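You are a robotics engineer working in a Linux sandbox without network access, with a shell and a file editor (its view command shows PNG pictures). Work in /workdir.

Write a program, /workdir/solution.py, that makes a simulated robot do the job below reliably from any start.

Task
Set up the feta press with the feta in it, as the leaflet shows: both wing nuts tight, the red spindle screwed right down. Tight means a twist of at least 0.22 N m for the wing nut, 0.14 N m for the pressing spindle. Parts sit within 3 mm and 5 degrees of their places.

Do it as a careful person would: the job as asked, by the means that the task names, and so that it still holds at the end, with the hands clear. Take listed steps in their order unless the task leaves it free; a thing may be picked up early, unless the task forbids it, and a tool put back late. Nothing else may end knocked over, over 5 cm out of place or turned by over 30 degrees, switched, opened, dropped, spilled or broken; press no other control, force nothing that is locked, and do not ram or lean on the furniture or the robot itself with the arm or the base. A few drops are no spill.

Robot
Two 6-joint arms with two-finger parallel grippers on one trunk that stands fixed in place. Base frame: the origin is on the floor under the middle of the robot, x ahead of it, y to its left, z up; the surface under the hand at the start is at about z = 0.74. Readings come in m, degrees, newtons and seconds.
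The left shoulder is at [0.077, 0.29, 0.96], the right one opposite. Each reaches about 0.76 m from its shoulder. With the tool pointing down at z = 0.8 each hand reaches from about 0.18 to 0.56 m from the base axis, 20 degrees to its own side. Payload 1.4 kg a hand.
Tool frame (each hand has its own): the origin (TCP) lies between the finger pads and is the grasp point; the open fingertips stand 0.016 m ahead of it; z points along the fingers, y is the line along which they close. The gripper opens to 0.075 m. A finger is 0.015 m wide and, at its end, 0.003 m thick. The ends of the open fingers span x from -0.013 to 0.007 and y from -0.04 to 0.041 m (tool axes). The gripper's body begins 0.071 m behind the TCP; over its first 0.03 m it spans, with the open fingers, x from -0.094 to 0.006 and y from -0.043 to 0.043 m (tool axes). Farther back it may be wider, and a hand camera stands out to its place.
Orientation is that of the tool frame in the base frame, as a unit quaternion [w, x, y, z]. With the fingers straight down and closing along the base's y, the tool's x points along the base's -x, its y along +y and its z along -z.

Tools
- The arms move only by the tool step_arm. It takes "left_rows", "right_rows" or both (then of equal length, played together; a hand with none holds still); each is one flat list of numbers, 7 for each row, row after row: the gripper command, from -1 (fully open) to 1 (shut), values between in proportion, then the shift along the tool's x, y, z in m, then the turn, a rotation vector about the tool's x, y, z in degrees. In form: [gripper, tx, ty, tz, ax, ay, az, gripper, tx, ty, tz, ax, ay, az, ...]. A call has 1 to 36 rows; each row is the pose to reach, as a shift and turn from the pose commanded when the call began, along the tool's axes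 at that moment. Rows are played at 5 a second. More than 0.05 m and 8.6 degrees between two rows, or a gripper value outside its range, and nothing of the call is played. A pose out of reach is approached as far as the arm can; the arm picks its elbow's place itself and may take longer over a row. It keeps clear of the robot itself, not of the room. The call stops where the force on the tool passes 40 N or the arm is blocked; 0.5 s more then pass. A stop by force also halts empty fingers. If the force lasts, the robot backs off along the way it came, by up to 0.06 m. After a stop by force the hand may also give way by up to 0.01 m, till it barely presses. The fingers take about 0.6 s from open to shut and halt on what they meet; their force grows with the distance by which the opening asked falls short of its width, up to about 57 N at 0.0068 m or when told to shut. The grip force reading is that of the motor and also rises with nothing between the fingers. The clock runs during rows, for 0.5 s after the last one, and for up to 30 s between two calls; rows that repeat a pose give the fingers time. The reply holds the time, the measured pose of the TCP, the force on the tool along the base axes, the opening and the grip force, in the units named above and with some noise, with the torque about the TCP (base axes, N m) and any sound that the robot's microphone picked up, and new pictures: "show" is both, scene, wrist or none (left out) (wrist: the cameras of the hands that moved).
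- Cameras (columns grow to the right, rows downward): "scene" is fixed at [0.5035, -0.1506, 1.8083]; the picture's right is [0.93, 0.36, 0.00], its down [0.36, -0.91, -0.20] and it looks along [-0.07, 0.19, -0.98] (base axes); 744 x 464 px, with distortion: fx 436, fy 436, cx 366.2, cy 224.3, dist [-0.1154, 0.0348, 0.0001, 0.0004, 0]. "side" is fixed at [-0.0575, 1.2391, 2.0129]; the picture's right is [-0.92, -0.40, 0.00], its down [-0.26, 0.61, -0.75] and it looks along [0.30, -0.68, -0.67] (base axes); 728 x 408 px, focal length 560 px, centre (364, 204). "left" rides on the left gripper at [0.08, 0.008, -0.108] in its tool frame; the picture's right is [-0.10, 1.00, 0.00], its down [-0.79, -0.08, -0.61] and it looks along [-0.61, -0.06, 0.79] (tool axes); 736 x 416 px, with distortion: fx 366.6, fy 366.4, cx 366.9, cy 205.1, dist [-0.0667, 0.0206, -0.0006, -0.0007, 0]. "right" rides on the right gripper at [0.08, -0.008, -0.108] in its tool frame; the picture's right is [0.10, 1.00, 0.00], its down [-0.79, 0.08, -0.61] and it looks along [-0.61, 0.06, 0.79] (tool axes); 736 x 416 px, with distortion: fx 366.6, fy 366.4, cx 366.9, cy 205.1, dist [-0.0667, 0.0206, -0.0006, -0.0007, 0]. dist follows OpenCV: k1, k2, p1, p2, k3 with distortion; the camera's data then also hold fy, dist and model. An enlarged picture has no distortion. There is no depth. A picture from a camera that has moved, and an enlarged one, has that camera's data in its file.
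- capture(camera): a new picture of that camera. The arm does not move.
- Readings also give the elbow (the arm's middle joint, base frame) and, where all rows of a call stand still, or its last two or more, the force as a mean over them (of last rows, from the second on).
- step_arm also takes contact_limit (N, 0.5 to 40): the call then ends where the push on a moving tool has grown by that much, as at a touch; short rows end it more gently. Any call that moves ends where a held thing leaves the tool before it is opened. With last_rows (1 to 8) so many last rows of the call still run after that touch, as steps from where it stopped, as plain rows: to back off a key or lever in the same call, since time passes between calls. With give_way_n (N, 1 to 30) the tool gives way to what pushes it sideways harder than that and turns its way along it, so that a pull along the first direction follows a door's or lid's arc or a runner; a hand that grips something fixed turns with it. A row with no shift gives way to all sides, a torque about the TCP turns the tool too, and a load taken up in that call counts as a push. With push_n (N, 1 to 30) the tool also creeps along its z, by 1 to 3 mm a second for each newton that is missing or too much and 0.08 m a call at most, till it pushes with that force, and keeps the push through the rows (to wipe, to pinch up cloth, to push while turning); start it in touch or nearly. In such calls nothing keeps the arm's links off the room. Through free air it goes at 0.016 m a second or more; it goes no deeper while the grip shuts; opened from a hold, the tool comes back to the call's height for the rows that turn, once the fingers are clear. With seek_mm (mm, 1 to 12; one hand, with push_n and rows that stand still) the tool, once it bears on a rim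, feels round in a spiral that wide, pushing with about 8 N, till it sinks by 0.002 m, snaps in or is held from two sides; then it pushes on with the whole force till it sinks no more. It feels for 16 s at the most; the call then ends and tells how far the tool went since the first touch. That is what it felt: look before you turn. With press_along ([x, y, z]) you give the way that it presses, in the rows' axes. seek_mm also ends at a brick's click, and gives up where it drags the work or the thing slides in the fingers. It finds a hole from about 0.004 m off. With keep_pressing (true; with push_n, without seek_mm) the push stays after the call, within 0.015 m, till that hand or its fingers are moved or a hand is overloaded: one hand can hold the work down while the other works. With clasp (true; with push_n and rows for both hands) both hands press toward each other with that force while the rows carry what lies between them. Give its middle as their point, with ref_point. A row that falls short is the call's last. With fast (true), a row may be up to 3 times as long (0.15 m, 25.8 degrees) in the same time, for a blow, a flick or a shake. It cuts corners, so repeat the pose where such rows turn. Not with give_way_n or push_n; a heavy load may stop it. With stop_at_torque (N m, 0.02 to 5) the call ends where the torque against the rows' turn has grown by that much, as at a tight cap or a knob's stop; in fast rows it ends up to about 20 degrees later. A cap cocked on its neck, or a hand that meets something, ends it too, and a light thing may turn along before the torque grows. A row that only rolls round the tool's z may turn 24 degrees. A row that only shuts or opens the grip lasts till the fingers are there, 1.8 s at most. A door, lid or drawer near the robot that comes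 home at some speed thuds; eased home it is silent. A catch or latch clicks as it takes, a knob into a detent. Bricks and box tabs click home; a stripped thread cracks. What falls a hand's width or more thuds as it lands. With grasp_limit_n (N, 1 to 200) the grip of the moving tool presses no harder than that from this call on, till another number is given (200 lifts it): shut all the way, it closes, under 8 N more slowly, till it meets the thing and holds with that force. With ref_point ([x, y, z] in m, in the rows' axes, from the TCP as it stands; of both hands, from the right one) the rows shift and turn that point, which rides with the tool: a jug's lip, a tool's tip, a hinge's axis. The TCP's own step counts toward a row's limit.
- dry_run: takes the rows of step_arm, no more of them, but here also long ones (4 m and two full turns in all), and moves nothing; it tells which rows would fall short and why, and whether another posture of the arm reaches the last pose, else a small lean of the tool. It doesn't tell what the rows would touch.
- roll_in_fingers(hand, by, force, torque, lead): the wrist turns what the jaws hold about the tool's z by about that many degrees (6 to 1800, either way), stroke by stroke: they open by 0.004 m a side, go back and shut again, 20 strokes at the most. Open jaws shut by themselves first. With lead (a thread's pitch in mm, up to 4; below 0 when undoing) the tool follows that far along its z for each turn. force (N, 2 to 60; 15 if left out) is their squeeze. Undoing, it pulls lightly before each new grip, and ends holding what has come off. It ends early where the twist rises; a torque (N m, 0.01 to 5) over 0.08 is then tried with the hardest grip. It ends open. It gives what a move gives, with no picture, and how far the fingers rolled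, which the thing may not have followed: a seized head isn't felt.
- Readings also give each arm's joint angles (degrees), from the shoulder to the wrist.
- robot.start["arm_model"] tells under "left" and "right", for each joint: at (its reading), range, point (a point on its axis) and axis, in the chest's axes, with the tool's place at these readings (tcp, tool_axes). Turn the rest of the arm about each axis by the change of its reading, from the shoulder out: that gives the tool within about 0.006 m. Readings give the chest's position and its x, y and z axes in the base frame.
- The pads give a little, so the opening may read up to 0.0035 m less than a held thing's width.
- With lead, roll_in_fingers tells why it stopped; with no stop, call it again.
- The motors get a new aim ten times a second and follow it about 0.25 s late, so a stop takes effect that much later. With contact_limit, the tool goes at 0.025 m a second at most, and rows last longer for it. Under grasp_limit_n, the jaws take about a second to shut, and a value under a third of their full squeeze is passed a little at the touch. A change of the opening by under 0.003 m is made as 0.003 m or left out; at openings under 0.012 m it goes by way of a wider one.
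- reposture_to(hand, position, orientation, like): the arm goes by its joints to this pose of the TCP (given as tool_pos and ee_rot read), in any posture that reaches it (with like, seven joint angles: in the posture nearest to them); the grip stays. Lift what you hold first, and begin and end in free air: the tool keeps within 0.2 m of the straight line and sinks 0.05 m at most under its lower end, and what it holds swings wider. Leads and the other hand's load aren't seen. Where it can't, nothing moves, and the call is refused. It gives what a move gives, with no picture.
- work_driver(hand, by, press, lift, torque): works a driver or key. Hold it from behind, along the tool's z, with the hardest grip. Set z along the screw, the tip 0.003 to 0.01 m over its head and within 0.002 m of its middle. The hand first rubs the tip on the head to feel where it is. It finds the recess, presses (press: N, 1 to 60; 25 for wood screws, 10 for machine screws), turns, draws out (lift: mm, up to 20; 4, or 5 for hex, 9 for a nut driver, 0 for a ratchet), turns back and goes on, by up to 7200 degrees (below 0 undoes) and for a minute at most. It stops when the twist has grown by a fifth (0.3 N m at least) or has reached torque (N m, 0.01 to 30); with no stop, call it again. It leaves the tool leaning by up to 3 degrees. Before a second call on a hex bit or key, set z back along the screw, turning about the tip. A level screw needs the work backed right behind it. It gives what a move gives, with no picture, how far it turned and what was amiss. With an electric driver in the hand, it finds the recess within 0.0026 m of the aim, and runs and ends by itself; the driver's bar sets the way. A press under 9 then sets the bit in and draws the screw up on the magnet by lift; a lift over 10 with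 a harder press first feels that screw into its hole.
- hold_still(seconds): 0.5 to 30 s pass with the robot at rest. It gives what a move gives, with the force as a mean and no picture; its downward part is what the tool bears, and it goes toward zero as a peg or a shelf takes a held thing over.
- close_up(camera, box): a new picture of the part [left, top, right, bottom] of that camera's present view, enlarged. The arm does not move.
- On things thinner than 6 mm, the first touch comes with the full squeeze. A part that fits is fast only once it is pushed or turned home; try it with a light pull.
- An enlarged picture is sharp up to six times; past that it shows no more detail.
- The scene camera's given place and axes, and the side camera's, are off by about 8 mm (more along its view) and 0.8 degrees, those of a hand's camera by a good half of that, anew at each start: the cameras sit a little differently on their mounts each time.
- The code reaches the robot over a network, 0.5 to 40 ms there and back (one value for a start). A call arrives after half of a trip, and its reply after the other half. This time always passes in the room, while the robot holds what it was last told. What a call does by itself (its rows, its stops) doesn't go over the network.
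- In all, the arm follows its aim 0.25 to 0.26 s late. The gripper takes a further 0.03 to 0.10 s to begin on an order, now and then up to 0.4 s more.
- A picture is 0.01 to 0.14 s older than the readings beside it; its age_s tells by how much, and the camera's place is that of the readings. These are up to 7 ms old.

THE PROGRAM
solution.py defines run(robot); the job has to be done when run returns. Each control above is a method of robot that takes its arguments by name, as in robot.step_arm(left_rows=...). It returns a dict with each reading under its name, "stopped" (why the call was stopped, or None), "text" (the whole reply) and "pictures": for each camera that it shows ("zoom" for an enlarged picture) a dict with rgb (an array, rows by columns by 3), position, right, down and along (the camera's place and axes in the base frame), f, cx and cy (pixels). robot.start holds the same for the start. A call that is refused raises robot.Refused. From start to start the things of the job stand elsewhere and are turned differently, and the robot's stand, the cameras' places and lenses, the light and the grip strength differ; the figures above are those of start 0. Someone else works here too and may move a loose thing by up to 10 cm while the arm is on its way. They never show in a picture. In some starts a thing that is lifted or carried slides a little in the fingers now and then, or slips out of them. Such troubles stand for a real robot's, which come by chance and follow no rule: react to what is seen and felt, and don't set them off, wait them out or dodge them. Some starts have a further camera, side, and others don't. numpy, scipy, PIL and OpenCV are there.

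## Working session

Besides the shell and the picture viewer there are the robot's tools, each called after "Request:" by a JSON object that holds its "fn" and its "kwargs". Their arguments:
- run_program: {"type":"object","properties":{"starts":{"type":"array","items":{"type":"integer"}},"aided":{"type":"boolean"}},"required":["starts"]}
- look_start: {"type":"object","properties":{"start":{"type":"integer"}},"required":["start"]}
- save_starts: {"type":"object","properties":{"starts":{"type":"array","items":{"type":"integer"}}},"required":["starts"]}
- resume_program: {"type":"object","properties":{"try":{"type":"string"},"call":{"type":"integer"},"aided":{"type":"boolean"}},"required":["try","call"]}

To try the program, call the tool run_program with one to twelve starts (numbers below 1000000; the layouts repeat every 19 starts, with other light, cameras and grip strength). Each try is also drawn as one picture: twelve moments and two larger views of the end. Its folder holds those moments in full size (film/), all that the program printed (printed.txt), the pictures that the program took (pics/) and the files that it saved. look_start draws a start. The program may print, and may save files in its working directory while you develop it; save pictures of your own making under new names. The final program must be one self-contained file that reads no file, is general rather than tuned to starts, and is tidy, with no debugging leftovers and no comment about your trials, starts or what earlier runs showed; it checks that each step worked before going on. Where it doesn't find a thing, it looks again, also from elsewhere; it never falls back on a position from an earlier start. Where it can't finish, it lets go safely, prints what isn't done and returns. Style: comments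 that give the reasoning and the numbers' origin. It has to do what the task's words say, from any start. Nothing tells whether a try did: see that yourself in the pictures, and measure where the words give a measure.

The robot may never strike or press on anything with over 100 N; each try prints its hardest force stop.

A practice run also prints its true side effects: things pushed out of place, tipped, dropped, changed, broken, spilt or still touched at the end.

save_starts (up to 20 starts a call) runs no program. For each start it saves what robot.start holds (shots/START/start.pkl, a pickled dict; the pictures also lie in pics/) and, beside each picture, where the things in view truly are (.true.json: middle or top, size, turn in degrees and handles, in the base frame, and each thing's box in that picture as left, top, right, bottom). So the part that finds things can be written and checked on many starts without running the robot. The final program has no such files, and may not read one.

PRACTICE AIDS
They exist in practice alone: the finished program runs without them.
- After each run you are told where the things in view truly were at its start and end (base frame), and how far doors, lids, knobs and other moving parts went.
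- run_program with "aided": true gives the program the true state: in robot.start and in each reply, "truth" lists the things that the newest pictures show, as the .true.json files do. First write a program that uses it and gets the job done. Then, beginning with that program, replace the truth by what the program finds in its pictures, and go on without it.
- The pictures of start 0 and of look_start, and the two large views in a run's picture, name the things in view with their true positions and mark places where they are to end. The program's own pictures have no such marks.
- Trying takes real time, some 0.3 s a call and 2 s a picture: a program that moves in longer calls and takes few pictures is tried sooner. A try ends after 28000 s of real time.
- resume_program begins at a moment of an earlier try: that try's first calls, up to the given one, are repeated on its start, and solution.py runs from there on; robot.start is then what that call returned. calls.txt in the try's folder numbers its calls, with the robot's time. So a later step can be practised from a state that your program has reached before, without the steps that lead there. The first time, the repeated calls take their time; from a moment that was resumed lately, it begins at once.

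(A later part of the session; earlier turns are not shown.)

```bash
cd /workdir; cat dev/src/p70*.py
```

```text
# --------------------------------------------------------------------------------------
# Moving and looking
# --------------------------------------------------------------------------------------
class Trouble(Exception):
    """A step didn't work out as planned; it is worth another try."""


class Lost(Trouble):
    """A thing isn't where it was believed to be."""

    def __init__(self, thing, why="isn't where it was"):
        super().__init__(f"the {thing.kind} {why}")
        self.thing = thing


class Blocked(Trouble):
    """The arm has met something where there should be nothing."""


STRIDE, SWING = 0.04, 7.5 * DEG  # the most for one row: a little under what step_arm allows
# Out of the scene camera's way; with a load, still over the table.
PARKED = {hand: joints(hand, pose((0.1, 0.55 * s, 1.0), rot(Z, 80 * s) @ DOWN)) for hand, s in zip(HANDS, (1, -1))}
ASIDE = {hand: joints(hand, pose((0.4, 0.42 * s, 0.95), rot(Z, 30 * s) @ DOWN)) for hand, s in zip(HANDS, (1, -1))}
LANDMARKS = ("base", "green board", "tray", "drain", "mould", "feta", "plate", "tube", "bar", "spindle")
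# By how much a thing on the table may have moved: hardly, or noticeably.
STILL, NUDGED, PUSHED = spread(0, 0), spread((0.7, 0.7, 0.05), (0.03, 0.03, 0.5)), spread((10, 10, 0.5), (0.5, 0.5, 12))
SCREWED = spread((0.3, 0.3, 2), (0.5, 0.5, 15))  # a part on its thread may not have followed the fingers


def rows_apart(A, B):
    d = gap(A, B)
    return max(np.linalg.norm(d[:3]) / STRIDE, np.linalg.norm(d[3:]) / SWING)


class Rig:
    def __init__(self, robot):
        self.robot, self.world = robot, World(robot.start)
        self.arms = list(self.world.arms.values())
        self.lenses = {hand: Picture(robot.start["pictures"][hand]) for hand in HANDS}

    def call(self, control, **arguments):
        try:
            reply = getattr(self.robot, control)(**arguments)
        except self.robot.Refused as refusal:
            raise Trouble(f"{control} was refused: {refusal}") from refusal
        for arm in self.arms:
            if arm.hand + "_tool_pos" in reply:
                arm.note(reply)
        return reply

    def play(self, arm, readings, **options):
        """Leads the tool through poses, given as they should read; tells whether it was stopped. The rows
        count from the reading, not from the last command: what the arm trails by then cancels, and a stop
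        leaves nothing to track."""
        while True:
            rows, last, turn = [], arm.read, np.zeros(3)
            while readings and len(rows) < 36 * 7:
                n = max(int(np.ceil(rows_apart(last, readings[0]) / (3 if options.get("fast") else 1) - 0.05)), 1)
                last = nudge(last, gap(last, readings[0]) / n)
                readings = readings[n == 1:]
                step = inv(arm.read) @ last
                short = rotvec(step[:3, :3]) / DEG
                turn = min(short, short - 360 * unit(short), key=lambda v: np.linalg.norm(v - turn))  # on past 180 degrees
                rows += [arm.grip, *step[:3, 3], *turn]
            arm.asked = last
            stopped = self.call("step_arm", **{arm.hand + "_rows": [float(v) for v in rows]}, **options)["stopped"]
            if arm.held and (arm.width < max(0.3 * arm.pinch, arm.pinch - 7 * MM) or "left the tool" in (stopped or "")):
                raise Lost(arm.held, "has slipped")
            if stopped or not readings:
                return stopped

    def move(self, arm, T, **options):
        """In a straight line to the true pose T."""
        return self.play(arm, [forward(arm.hand, arm.aim(T))[0]] * 2, **options)

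    def steer(self, arm, T, within=MM):
        """The same in free air. Friction leaves the tool off at random, by some 0.7 mm sideways and 1 mm in
        height, so it is tried again while it is off by more than within, or twice that in height."""
        for k in range(4):
            if self.move(arm, T) or (k and np.linalg.norm(gap(arm.T, T)[:3]) > 8 * MM):
                raise Blocked("the arm was stopped on its way")
            if np.linalg.norm(gap(arm.T, T) * [1, 1, 0.5, 0.04, 0.04, 0.04]) < within:
                break

    def jaws(self, arm, width, **options):
        arm.grip = float(np.clip(1 - 2 * width / OPEN, -1, 1))
        self.play(arm, [arm.read], **options)

    def route(self, arm, goal):
        """Tool readings on the way to the joint readings goal: up, across by the joints, and down again, no
        higher than it takes to keep 15 mm clear. An empty hand also keeps above the rods' height, in case
        something has been moved; a load is carried low, in case it slips."""
        def climb(q, level):
            T = forward(arm.hand, q)[0]
            ups = np.linspace(0, max(level - T[2, 3], 0), 6)[1:]
            low, high = np.minimum(LOWEST, q), np.maximum(HIGHEST, q)
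            tools = [attainable(arm.hand, shifted(T, up * Z), functools.partial(joints, arm.hand)) if up else T for up in ups]
            return [q, *joints(arm.hand, np.array(tools), low[2]).clip(low, high)]

        load = apply(arm.held.local, arm.held.shape.cloud) if arm.held else np.zeros((1, 3))
        far = np.linalg.norm(forward(arm.hand, goal)[0][:3, 3] - arm.read[:3, 3]) > 0.08
        relief, bent, best = Relief(self.world), arm.bent(goal), None
        for level, draw_in in itertools.product(np.arange(0.91 if far and not arm.held else 0.79, 1.12, 0.03), (0, 25)):
            rise, fall = climb(arm.q, level), climb(goal, level)[::-1]
            halfway = ((rise[-1] + fall[0]) / 2 + draw_in * np.array([0, -1, 0.5, 0, 0, 0])).clip(LOWEST, HIGHEST)
            corners = rise + [halfway] + fall
            path = [q for a, b in zip(corners, corners[1:]) for q in np.linspace(a, b, int(np.abs(b - a).max() / 2.5) + 2)[1:]]
            chains = [forward(arm.hand, q + bent) for q in path]
            tools = np.array([shifted(chain[0], arm.errors[12:15]) for chain in chains])
            wrists = np.array([chain[1][3:5] for chain in chains]) - 45 * MM * Z
            lack = np.max([relief.gripper_lack(tools, arm.width, level=2), relief.lack(wrists, 2),
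                           relief.lack(load @ tools[:, :3, :3].transpose(0, 2, 1) + tools[:, None, :3, 3], 2)], 0)
            lengths = np.linalg.norm(np.diff(tools[:, :3, 3], axis=0), axis=1)
            sideways = np.linalg.norm(np.diff(tools[:, :2], axis=0) * [0.1, 0.1, 0.1, 1], axis=(1, 2))
            risk = float(np.maximum(lack[1:] + 6 * MM, 0) @ sideways)
            cost = lengths.sum() + 1e4 * risk
            if best is None or cost < best[0]:
                best = cost, path, (rise[-1], fall[0])
            if not risk:
                break
        _, path, corners = best
        readings, last = [], arm.read
        poses = [forward(arm.hand, q)[0] for q in path]
        for q, T, following in zip(path, poses, poses[1:] + [None]):
            at_corner = any(np.allclose(q, corner) for corner in corners) and rows_apart(last, T) > 0.05
            if following is None or at_corner or rows_apart(last, following) > 1:
                readings += [T] * (1 + at_corner)  # the arm trails, and would cut the corner
                last = T
        return readings + [last]

    def fly(self, arm, goal):
        if self.play(arm, self.route(arm, goal)):
            raise Blocked("the arm was stopped on its way")

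    def park(self, arm):
        goal = (ASIDE if arm.held else PARKED)[arm.hand]
        if np.abs(arm.q - goal).max() > 10:
            self.fly(arm, goal)

    def travel(self, arm, T):
        """To the true pose T, or as near to it as the arm gets at that height. One arm works at a time."""
        self.park(self.arms[arm is self.arms[0]])
        reading = forward(arm.hand, arm.aim(attainable(arm.hand, T, arm.aims)))[0]
        self.fly(arm, joints(arm.hand, reading, LOWEST[2]).clip(LOWEST, HIGHEST))

    def measure(self, thing, picture, camera, *slacks, mover=None):
        """Fits the thing in the picture. True: seen and taken in. False: not there. None: out of sight.
        slacks: by how much it, or the mover that it rides on, may have moved, likeliest first; a later one
        has to fit clearly better."""
        world, mover, best = self.world, mover or thing, None
        blockers, lever = world.blockers(thing, camera), about(thing.T[:3, 3] - mover.T[:3, 3])
        for k, slack in enumerate(slacks or [STILL]):
            cov = 2 * (world.doubt(thing, camera) + lever @ slack @ lever.T)  # wide, since the filter tends to be too sure
            fit = Fit(picture, camera.T, thing.shape, thing.T, cov, blockers)
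            if not fit.in_view:
                return None
            merit = fit.support + 0.4 * fit.tint - (0.05 + 3 / len(fit.sight.edge)) * k  # few edges are easily fitted by chance
            if convincing(thing.kind, fit, 0.06 if k else -0.06) and (best is None or merit > best[0]):
                best = merit, fit, slack
        if best is None:
            return False
        world.loosen(mover, best[2])
        world.accept(thing, camera, best[1])
        return True

    def snap(self, arm):
        return Picture(self.call("capture", camera=arm.hand)["pictures"][arm.hand])

    def enlarged(self, picture, camera, points, most=4):
        """A close-up of the part of the picture that shows these points."""
        u = picture.project(apply(inv(camera.T), points))
        low, high = u.min(0) - 25, u.max(0) + 25
        size = picture.size * np.clip(((high - low) / picture.size).max(), 1 / most, 1)
        corner = np.clip((low + high - size) / 2, 0, picture.size - size)
        box = [int(v) for v in np.r_[corner, corner + size]]
        return Picture(self.call("close_up", camera=camera.kind, box=box)["pictures"]["zoom"])

    def share(self, thing, picture, camera):
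        """How much of a thing's edges the picture should show."""
        return Sight(picture, camera.T, thing.shape, thing.T, self.world.blockers(thing, camera)).share

    def get_bearings(self, arm, picture, skip=None):
        """Measures whatever large things the picture shows and the filter isn't sure of, largest first."""
        for thing in sorted(self.world.all(*LANDMARKS), key=lambda t: LANDMARKS.index(t.kind)):
            unsure = np.trace(self.world.doubt(thing, arm.camera)[:3, :3]) > (1.5 * MM) ** 2
            if unsure and thing not in (skip, arm.held) and np.linalg.norm(thing.T[:3, 3] - arm.T[:3, 3]) < 0.4:
                if self.share(thing, picture, arm.camera) > 0.45:
                    self.measure(thing, picture, arm.camera)

    def witnesses(self, picture, camera, skip=None):
        """The base and what is on it, each with how well the picture should show it, best first."""
        base = self.world.base
        members = [t for t in self.world.things if base in (t, t.parent) and t is not skip and t.kind not in ("nut", "feta")]
        worth = [self.share(t, picture, camera) * np.sqrt(t.shape.radius / base.shape.radius) * (0.5 if t.kind == "tray" else 1) for t in members]
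        return sorted(zip(worth, members), key=lambda pair: -pair[0])

    def check_press(self, picture, camera, skip=None):
        """Measures the base and what is on it. Whatever is seen first tells whether it has moved."""
        base, witnesses = self.world.base, self.witnesses(picture, camera, skip)
        for k, (worth, thing) in enumerate(witnesses[:2]):
            if worth > 0.1 and self.measure(thing, picture, camera, NUDGED, PUSHED, mover=base):
                for worth, other in witnesses[k + 1:]:
                    if worth > 0.07:
                        self.measure(other, picture, camera)
                return
        if witnesses[0][0] > 0.2:
            raise Lost(base)

    def lookout(self, arm, T):
        """A tool pose at the height of T and near it, from which the camera sees the press past the load."""
        now, relief, best = arm.T, Relief(self.world), (-np.inf, T)
        for aside in np.vstack([0 * Z, ring(0.06, 0, n=8), ring(0.12, 0, n=8)]):
            arm.T = attainable(arm.hand, shifted(T, aside), arm.aims)  # for a moment, to see what would hide what
            lack = max(relief.gripper_lack(arm.T[None], arm.width, level=2)[0], relief.lack(apply(arm.held.T, arm.held.shape.cloud), 2))
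            if leeway(arm.aims(arm.T)) > 0 and lack < 0:
                worth = min(self.witnesses(self.lenses[arm.hand], arm.camera)[0][0], 0.35) - np.linalg.norm(aside)
                best = max(best, (worth, arm.T), key=lambda pair: pair[0])
        arm.T = now
        return best[1]

    def viewpoint(self, arm, point, distance, roll=0):
        """A tool pose from which the hand's camera sees the point beyond its fingertips, from as nearly
        above as may be, with the wrist about at the given roll."""
        mount = arm.camera.local
        seen = apply(mount, distance * unit(np.array([0, -0.2, 1])))
        turns = [rot(Z, yaw) @ DOWN @ rot(Y, lean) for yaw in range(0, 360, 15) for lean in range(-45, 46, 15)]
        tools = np.array([pose(point - R @ seen, R) for R in turns])
        q, slant = arm.aims(tools), np.arccos(unit((tools @ mount)[:, :3, 3] - point)[:, 2]) / DEG
        cost = np.abs(q[:, 4]) / 60 + np.abs(q[:, 5] - roll) / 30 + (slant / 50) ** 2 + np.maximum(8 - leeway(q), 0)
        cost += 500 * np.maximum(Relief(self.world).gripper_lack(tools, arm.width, level=2) + 30 * MM, 0)
        return tools[cost.argmin()]


# --------------------------------------------------------------------------------------
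# Surveying the table
# --------------------------------------------------------------------------------------
LYING = spread((15, 15, 0.15), (0.08, 0.08, 5))  # a thing as first found


class Surveyor(Rig):
    def calibrate(self, arm):
        """The fingers tell how the camera is mounted; the base, seen from two sides, how the arm errs."""
        world, base = self.world, self.world.base
        fingers = Thing(world, "jaws", np.eye(4), spread(0.15, 0.2), arm)
        for roll in (-35, 35):
            self.travel(arm, self.viewpoint(arm, apply(base.T, 30 * MM * Z), 0.32, roll))
            picture = self.snap(arm)
            fingers.shape = jaws_shape(arm.width)
            fit = Fit(picture, arm.camera.T, fingers.shape, fingers.T, world.doubt(fingers, arm.camera), [(RAIL, arm.T, MM)])
            if fit.support > 0.4:
                world.accept(fingers, arm.camera, fit)
            if not self.measure(base, picture, arm.camera):
                raise Lost(base)
            self.get_bearings(arm, picture)

    def overview(self):
        """The table as the scene camera sees it with both arms aside: whole, and three times enlarged."""
        for arm in self.arms:
            self.park(arm)
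        whole = Picture(self.call("capture", camera="scene")["pictures"]["scene"])
        x0, x1, y0, y1 = WORKPLACE
        grid = np.array(list(itertools.product(np.linspace(x0, x1, 12), np.linspace(y0, y1, 24), [TABLE + 0.02])))
        u = whole.project(apply(inv(self.world.scene.T), grid))
        size = whole.size // 3
        low, high = np.clip([u.min(0), u.max(0) - size], 0, whole.size - size)
        shots = []
        for corner in itertools.product(*[np.linspace(a, b, int((b - a) / (0.92 * s)) + 2).astype(int) for a, b, s in zip(low, high, size)]):
            if ((u > corner) & (u < corner + size)).all(1).any():
                shots.append(self.call("close_up", camera="scene", box=[int(v) for v in (*corner, *(corner + size))])["pictures"]["zoom"])
        return whole, mosaic(shots)

    def discover(self, thing, picture, camera, area=None, rests=None):
        """Puts a thing, with whatever rides on it, at the most convincing fit of its kind in the picture."""
        world, kind, before = self.world, thing.kind, (thing.T, list(self.world.things))
        group = world.group(thing)
        world.things = others = [t for t in world.things if t not in group]
        for fit in scan(world, picture, camera, kind, area or (max(WORKPLACE[0], world.edge - 0.02), *WORKPLACE[1:]), rests):
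            if convincing(kind, fit) or group[1:]:
                T, doubt = world.settle(kind, level(fit.T, kind))
                if group[1:] and T[:3, 0] @ before[0][:3, 0] < 0:  # the base looks the same from both ends
                    T = T @ pose(R=rot(Z, 180))
                world.reset(thing, T, LYING + doubt)
                world.things = others + group
                if self.measure(thing, picture, camera, STILL, spread(2, 6)):
                    return True
        world.reset(thing, before[0], LYING)
        world.things = before[1]
        return False

    def search(self, thing, near):
        """Looks for a thing with the hands' cameras: near the point first, then all over the workplace."""
        places = np.array(list(itertools.product((0.3, 0.5), np.arange(-0.35, 0.6, 0.225), [TABLE]))) + max(self.world.edge - 0.2, 0) * X
        for point in [np.r_[near[:2], TABLE], *sorted(places, key=lambda p: np.linalg.norm(p - near))]:
            arm = self.world.arms["left" if point[1] > 0 else "right"]
            if not arm.held:
                self.travel(arm, self.viewpoint(arm, point, 0.36))
                picture = self.snap(arm)
                self.get_bearings(arm, picture)
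                if self.discover(thing, picture, arm.camera, (point[0] - 0.16, point[0] + 0.16, point[1] - 0.16, point[1] + 0.16)):
                    return True
        return False

    def take_stock(self, skip=None):
        """Checks on all loose things from above, and returns that picture. What isn't there is struck off."""
        world = self.world
        _, picture = self.overview()
        if skip is not world.base and skip in world.things:
            world.things.remove(skip)
        gone = [t for t in world.all("green board", *PINCHES)
                if t.parent is None and t is not skip and self.measure(t, picture, world.scene, STILL, PUSHED) is False]
        world.things = [t for t in world.things if t not in gone or t is world.base]
        for thing in gone:
            self.discover(thing, picture, world.scene)
        return picture

    def find_again(self, thing):
        """Finds a lost thing. What has moved it may have moved others as well."""
        near = thing.T[:3, 3]
        if not (self.discover(thing, self.take_stock(thing), self.world.scene) or self.search(thing, near)):
            raise Lost(thing, "isn't to be found")

    def fixture(self, kind, T):
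        """Notes a peg, cradle or holder, which the part on it hides as yet."""
        self.world.add(kind, T, spread(0.5, 0.5))

    def survey(self):
        """Finds everything that the scene camera shows. Returns all parts, found or not."""
        world = self.world
        whole, picture = self.overview()
        world.things, sought = [], []

        def find(kind, area=None, where=picture):
            sought.append(Thing(world, kind, pose((0.4, 0, TABLE)), LYING))
            return sought[-1] if self.discover(sought[-1], where, world.scene, area) else None

        world.base = find("base") or sought[0]
        if not world.things and not self.search(world.base, world.base.T[:3, 3]):
            raise Trouble("the base isn't to be found")
        x, y = world.base.T[:2, 3]
        world.edge = find_edge(whole, world.scene.T, x - 0.12) or x - 0.2
        find("leaflet", (x + 0.15, x + 0.45, y - 0.3, y + 0.3), whole)
        find("green board", (x - 0.15, x + 0.12, y - 0.5, y + 0.5))
        # The white board hardly stands out from the table, but the tubes on its pegs tell where it is:
        # these are 100 mm apart and 95 mm from its middle, on the side away from the base.
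        board = Thing(world, "white board", np.eye(4), LYING)
        fits = [fit for fit in scan(world, picture, world.scene, "tube", WORKPLACE, height=TABLE + BOARD) if convincing("tube", fit)]
        for a, b in itertools.combinations([fit.T[:3, 3] for fit in fits], 2):
            if abs(np.linalg.norm(a - b) - 0.1) < 8 * MM:
                out = unit(np.cross(a - b, Z)) * np.sign(np.cross(a - b, Z) @ (a - world.base.T[:3, 3]))
                board.local = pose(np.r_[((a + b) / 2 - 0.095 * out)[:2], TABLE], np.c_[out, np.cross(Z, out), Z])
                world.reset(board, board.local, spread((3, 3, 0.15), (0.08, 0.08, 1.5)))
                world.things.append(board)
                self.measure(board, picture, world.scene)
                break
        else:
            find("white board", (x - 0.15, x + 0.12, y - 0.5, y + 0.5))
        for kind in ("bar", "drain", "mould", "plate", "tube", "tube", "spindle", "tray", "feta", "nut", "nut"):
            find(kind)
        for part in world.all("tube", "bar"):
            self.fixture("peg" if part.kind == "tube" else "cradle", part.T)
        for spindle in world.all("spindle"):
            x, y = apply(spindle.T, 20 * MM * Z)[:2]
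            if not find("holder", (x - 0.07, x + 0.07, y - 0.07, y + 0.07)) and spindle.T[2, 2] > 0.9:
                self.fixture("holder", pose((x, y, TABLE + BOARD)))
        return [thing for thing in sought if thing.kind in PINCHES]
```

```bash
cd /workdir; cat dev/src/p80*.py
```

```text
# --------------------------------------------------------------------------------------
# Taking and putting
# --------------------------------------------------------------------------------------
def in_fingers(arm, thing, mm, degrees):
    """A covariance of nudges of a thing, given about the TCP and along the tool's axes."""
    A = about(thing.T[:3, 3] - arm.T[:3, 3]) @ turned(arm.T[:3, :3])
    return A @ spread(mm, degrees) @ A.T


def misfit(thing, seat):
    """How far a thing lies from its seat: sideways, upward, and in degrees."""
    d = gap(seat.T, thing.T)
    turn = angle_between(seat.T[:3, 2], thing.T[:3, 2]) if thing.kind == "tube" else np.linalg.norm(d[3:]) / DEG
    return np.linalg.norm(d[:2]), d[2], turn


def stray(thing, T):
    """How far the worst of a thing's corners lies beside where it would be at T."""
    return np.linalg.norm((apply(thing.T, thing.shape.points) - apply(T, thing.shape.points))[:, :2], axis=1).max()


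def sits(thing, seat):
    aside, above, turn = misfit(thing, seat)
    return aside < seat.within and above < 2.5 * MM and turn < 4


def on_thread(thing):
    """Whether this is a nut that stands on a rod, or the spindle in its bush."""
    if thing.kind not in THREADS or getattr(thing.parent, "kind", None) != "base":
        return False
    x, y, z = thing.local[:3, 3]
    return np.hypot(abs(x) - ROD_X * (thing.kind == "nut"), y) < 3 * MM and z < THREADS[thing.kind].mouth + MM and thing.local[2, 2] > 0.99


# Where a part doesn't go in as aimed, it is tried once more, and then a little to each side.
ASIDES = np.vstack([0 * Z, 0 * Z, ring(1.8 * MM, 0, n=4)])
# Each of these has up to 2.5 mm of play on the one below; left to chance, that would add up to too much.
CENTRED = ("tray", "drain", "mould")


class Hands(Surveyor):
    def look_at(self, arm, thing, *slacks, picture=None):
        """Measures the thing with the arm's camera, enlarged if it is small in the picture."""
        picture = picture or self.snap(arm)
        self.get_bearings(arm, picture, thing)
        seen = self.measure(thing, picture, arm.camera, *slacks)
        points = apply(thing.T, thing.shape.points)
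        if seen is not None and (np.ptp(picture.project(apply(inv(arm.camera.T), points)), axis=0) < 0.45 * picture.size).all():
            seen = self.measure(thing, self.enlarged(picture, arm.camera, points), arm.camera, *([] if seen else slacks))
        return seen

    def inspect(self, thing):
        """A close look, from the hand on its side."""
        arm = self.world.arms["left" if thing.T[1, 3] > 0 else "right"]
        self.travel(arm, self.viewpoint(arm, apply(thing.T, thing.shape.middle), 0.24))
        if not self.look_at(arm, thing, spread(2, 2), PUSHED + spread(4, 5)):
            raise Lost(thing)

    def approach(self, arm, thing, grasp, width):
        """Brings the open fingers round the thing, looking again as they get near."""
        def tool(back):
            return moved(thing.T @ grasp, back=back)

        def room(by):
            return way_in(Relief(self.world, self.world.group(thing)), tool(0)[None], opened(width, by))[0]

        def look():
            picture = self.snap(arm)
            if base in (thing, thing.parent):
                self.check_press(picture, arm.camera, thing if thing.parent else None)
            slacks = (STILL, SCREWED) if on_thread(thing) else (NUDGED, PUSHED + spread(0, 4))
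            if thing is not base and not self.look_at(arm, thing, *slacks, picture=picture):
                raise Lost(thing)
            if room(NARROW) > 3 * MM or leeway(arm.aim(tool(0))) < -2:
                raise Trouble(f"the {thing.kind} lies otherwise than planned")

        base, above = self.world.base, moved(tool(BACK_OFF), up=35 * MM)
        self.travel(arm, moved(above, up=max(Relief(self.world).gripper_lack(above[None], arm.width)[0], 0)))
        look()
        self.jaws(arm, opened(width, NARROW if room(WIDE) > 0 else WIDE), grasp_limit_n=200)  # a limit would slow them
        self.steer(arm, tool(25 * MM), 1.5 * MM)
        look()
        self.steer(arm, tool(20 * MM))
        if self.move(arm, tool(0), contact_limit=5) and np.linalg.norm(gap(arm.T, tool(0))[:3]) > 2.5 * MM:
            self.move(arm, tool(BACK_OFF))
            raise Trouble(f"the fingers met something on their way to the {thing.kind}")
        self.steer(arm, tool(0))

    def grip(self, arm, thing, width, force):
        """The pads give, so the opening may read 3.5 mm less than the width."""
        self.jaws(arm, 0, grasp_limit_n=force)
        if not max(width - 5 * MM, 0.4 * MM) < arm.width < width + 3 * MM:
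            self.let_go(arm, width)
            raise Trouble(f"the fingers missed the {thing.kind}")

    def take(self, arm, thing, grasp, width):
        self.approach(arm, thing, grasp, width)
        self.grip(arm, thing, width, SQUEEZE.get(thing.kind, 30))
        # The pads have centred the thing and set it square between them.
        off = gap(np.eye(4), inv(arm.T) @ thing.T @ grasp) * [1, 0, 1, 0, 1, 0]
        self.world.reset(thing, arm.T @ nudge(np.eye(4), off) @ inv(grasp), in_fingers(arm, thing, (0.8, 0.5, 0.8), (1, 1.5, 1)), arm)
        arm.held, arm.pinch = thing, arm.width
        self.move(arm, moved(arm.T, up=LIFT))
        self.check_hold(arm)

    def check_hold(self, arm, picture=None):
        """Measures how the load sits in the fingers, where it may have slid or turned."""
        thing = arm.held
        firm, slid = in_fingers(arm, thing, 0.3, 0.4), in_fingers(arm, thing, (4, 1, 4), (8 if thing.kind == "nut" else 3, 12, 3))
        if not self.look_at(arm, thing, firm, slid, picture=picture):
            raise Lost(thing, "isn't in the fingers as it was")

    def let_go(self, arm, width):
        """Opens the jaws no wider than needed, and backs off."""
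        arm.held = None
        self.jaws(arm, opened(width, NARROW))
        self.move(arm, moved(arm.T, back=BACK_OFF))

    def lower(self, arm, by, limit):
        """Straight down by so much, or to a touch; tells whether it touched."""
        return self.move(arm, moved(arm.T, up=-by), contact_limit=limit)

    def hover(self, arm, seat):
        """Carries the load to just above where it enters its seat."""
        def tool(up):
            return moved(seat.T @ inv(arm.held.local), up=up)

        self.travel(arm, self.lookout(arm, tool(seat.clear)) if seat.on else tool(seat.clear))
        self.check_aim(arm, seat)
        if min(leeway(arm.aim(tool(up))) for up in (0, seat.entry + HOVER)) < -2:
            raise Trouble(f"the place of the {arm.held.kind} is out of reach")
        if np.linalg.norm(gap(arm.T, tool(0))[:2]) > 8 * MM:
            self.travel(arm, tool(seat.clear))
            self.check_aim(arm, seat)
        if np.linalg.norm(gap(arm.T, tool(0))[:2]) > 12 * MM:
            raise Trouble(f"the place of the {arm.held.kind} isn't to be reached from above")

    def check_aim(self, arm, seat):
        picture = self.snap(arm)
        if seat.on:
            self.check_press(picture, arm.camera)
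        self.check_hold(arm, picture)

    def line_up(self, arm, seat, up, aside=0 * Z):
        """Steers and looks till the load is seen to hang true, so high above its seat. The readings alone
        won't do: after each move the hand is up to 2 mm from where they say."""
        for k in range(4):
            self.steer(arm, shifted(seat.T @ inv(arm.held.local), aside + up * Z), 0.5 * MM)
            self.check_aim(arm, seat)
            if stray(arm.held, shifted(seat.T, aside)) < (1 + k / 4) * MM:
                break

    def drop_height(self, arm, seat):
        """How far above its seat the load has to be let go, for the fingers to have room."""
        tool = seat.T @ inv(arm.held.local)
        return np.clip(way_in(Relief(self.world), tool[None], opened(arm.pinch, NARROW))[0], 0, seat.fall)

    def set_down(self, arm, seat):
        """Puts the load on the table."""
        fall = self.drop_height(arm, seat)
        self.steer(arm, moved(seat.T @ inv(arm.held.local), up=fall + 4 * MM), 2 * MM)
        self.lower(arm, misfit(arm.held, seat)[1] - (fall or -2 * MM), 3)

    def insert(self, arm, seat):
        """Lowers the load into its seat on the press, or as near as the fingers can follow it."""
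        world, thing, fall = self.world, arm.held, self.drop_height(arm, seat)
        soft, beyond = thing.kind == "feta", 0 if fall else 1.5 * MM

        def above():
            return misfit(thing, seat)[1]

        def on_rim():
            return abs(above() - seat.entry) < 3.5 * MM

        for aside in ASIDES:
            self.line_up(arm, seat, seat.entry + HOVER, aside)
            self.lower(arm, above() - fall + beyond, 3 if soft else 4)
            if on_rim() and not soft and thing.kind not in CENTRED:  # those would give way in the fingers, or drag the press
                self.play(arm, [arm.read] * 2, push_n=4, seek_mm=4, press_along=[float(v) for v in -arm.read[2, :3]])
            if above() - fall > 2.5 * MM and not on_rim():  # friction, in the guides or in the joints
                self.lower(arm, above() - fall + beyond, 4 if soft else 8)
            if thing.kind in CENTRED:
                for rider in world.all(*CENTRED):
                    if rider.parent is world.base:
                        world.loosen(rider, spread((0.7, 0.7, 0), (0, 0, 0.4)))
                self.check_aim(arm, seat)
            if above() - fall < 2.5 * MM and (thing.kind not in CENTRED or misfit(thing, seat)[2] < 3):
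                break
            if above() < seat.entry - 6 * MM and thing.kind not in CENTRED:  # it found the way in, but jammed: next time straight from there
                world.loosen(world.base, spread((1.5, 1.5, 0), (0, 0, 0.3)))
                world.tie(thing, seat.on, seat.T, spread((0.6, 0.6, 1000), 90))
            self.move(arm, moved(arm.T, up=max(seat.entry + 2 * HOVER - above(), HOVER)))
            self.check_aim(arm, seat)
        else:
            raise Trouble(f"the {thing.kind} doesn't go down into its place")
        if thing.kind in CENTRED and stray(thing, seat.T) > 1.2 * MM:
            self.move(arm, moved(arm.T, up=2.5 * MM))
            self.line_up(arm, seat, fall + 1.5 * MM)

    def release(self, arm, seat):
        """Lets go, and looks where the load has come to rest."""
        world, thing = self.world, arm.held
        ends = shifted(seat.ends if seat.on is None else seat.T, gap(seat.T, thing.T)[:3] * [1, 1, 0] * (seat.on is None))
        if seat.on:
            world.reset(thing, ends, spread((1, 1, 0.5), (0.4, 0.4, 1)), world.base)
        else:
            world.attach(thing, None, spread((1.5, 1.5, 1), (1, 1, 3)))
            thing.local = ends
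        self.let_go(arm, arm.pinch)
        picture = self.snap(arm)
        if seat.on:
            self.check_press(picture, arm.camera, thing)
        if self.look_at(arm, thing, STILL, spread(6, 14 if thing.kind == "nut" else 6), picture=picture) is False:  # a nut may roll
            raise Lost(thing, "isn't where it was put")

    def fetch(self, thing, seats):
        """Brings a thing above one of the seats, with new grips on the way if need be. Returns the arm and that seat."""
        known = []
        for _ in range(10):
            leg = next_leg(self.world, thing, seats, known)
            if leg is None and not isinstance(thing.parent, Arm):
                self.inspect(thing)
                leg = next_leg(self.world, thing, seats)
            if leg is None:
                raise Trouble(f"there is no way to bring the {thing.kind} to its place")
            arm, grasp, width, seat = leg
            known = [] if seat in seats or arm.held else [seat]
            if not arm.held:
                self.take(arm, thing, grasp, width)
                continue
            self.hover(arm, seat)
            if seat in seats:
                return arm, seat
            self.set_down(arm, seat)
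            self.release(arm, seat)
        raise Trouble(f"no grip on the {thing.kind} would do")

    def shed(self, arm):
        """Sets down whatever is in the fingers on a free place, feeling for the table."""
        thing = arm.held
        self.call("hold_still", seconds=2)  # after a slip, the fingers take their time to shut
        if arm.width > max(0.3 * arm.pinch, MM):
            arm.pinch = 0.0
            seats = free_seats(self.world, Relief(self.world), thing.kind, [arm.T[:3, 3]], 100)
            costs = [strain(arm, (seat.T @ inv(thing.local))[None], 60 * MM)[0] for seat in seats]
            if np.isfinite(costs).any():
                self.travel(arm, moved(seats[np.argmin(costs)].T @ inv(thing.local), up=60 * MM))
            self.lower(arm, arm.T[2, 3] - TABLE, 4)
        self.world.attach(thing, None, STILL)
        self.let_go(arm, OPEN)
```

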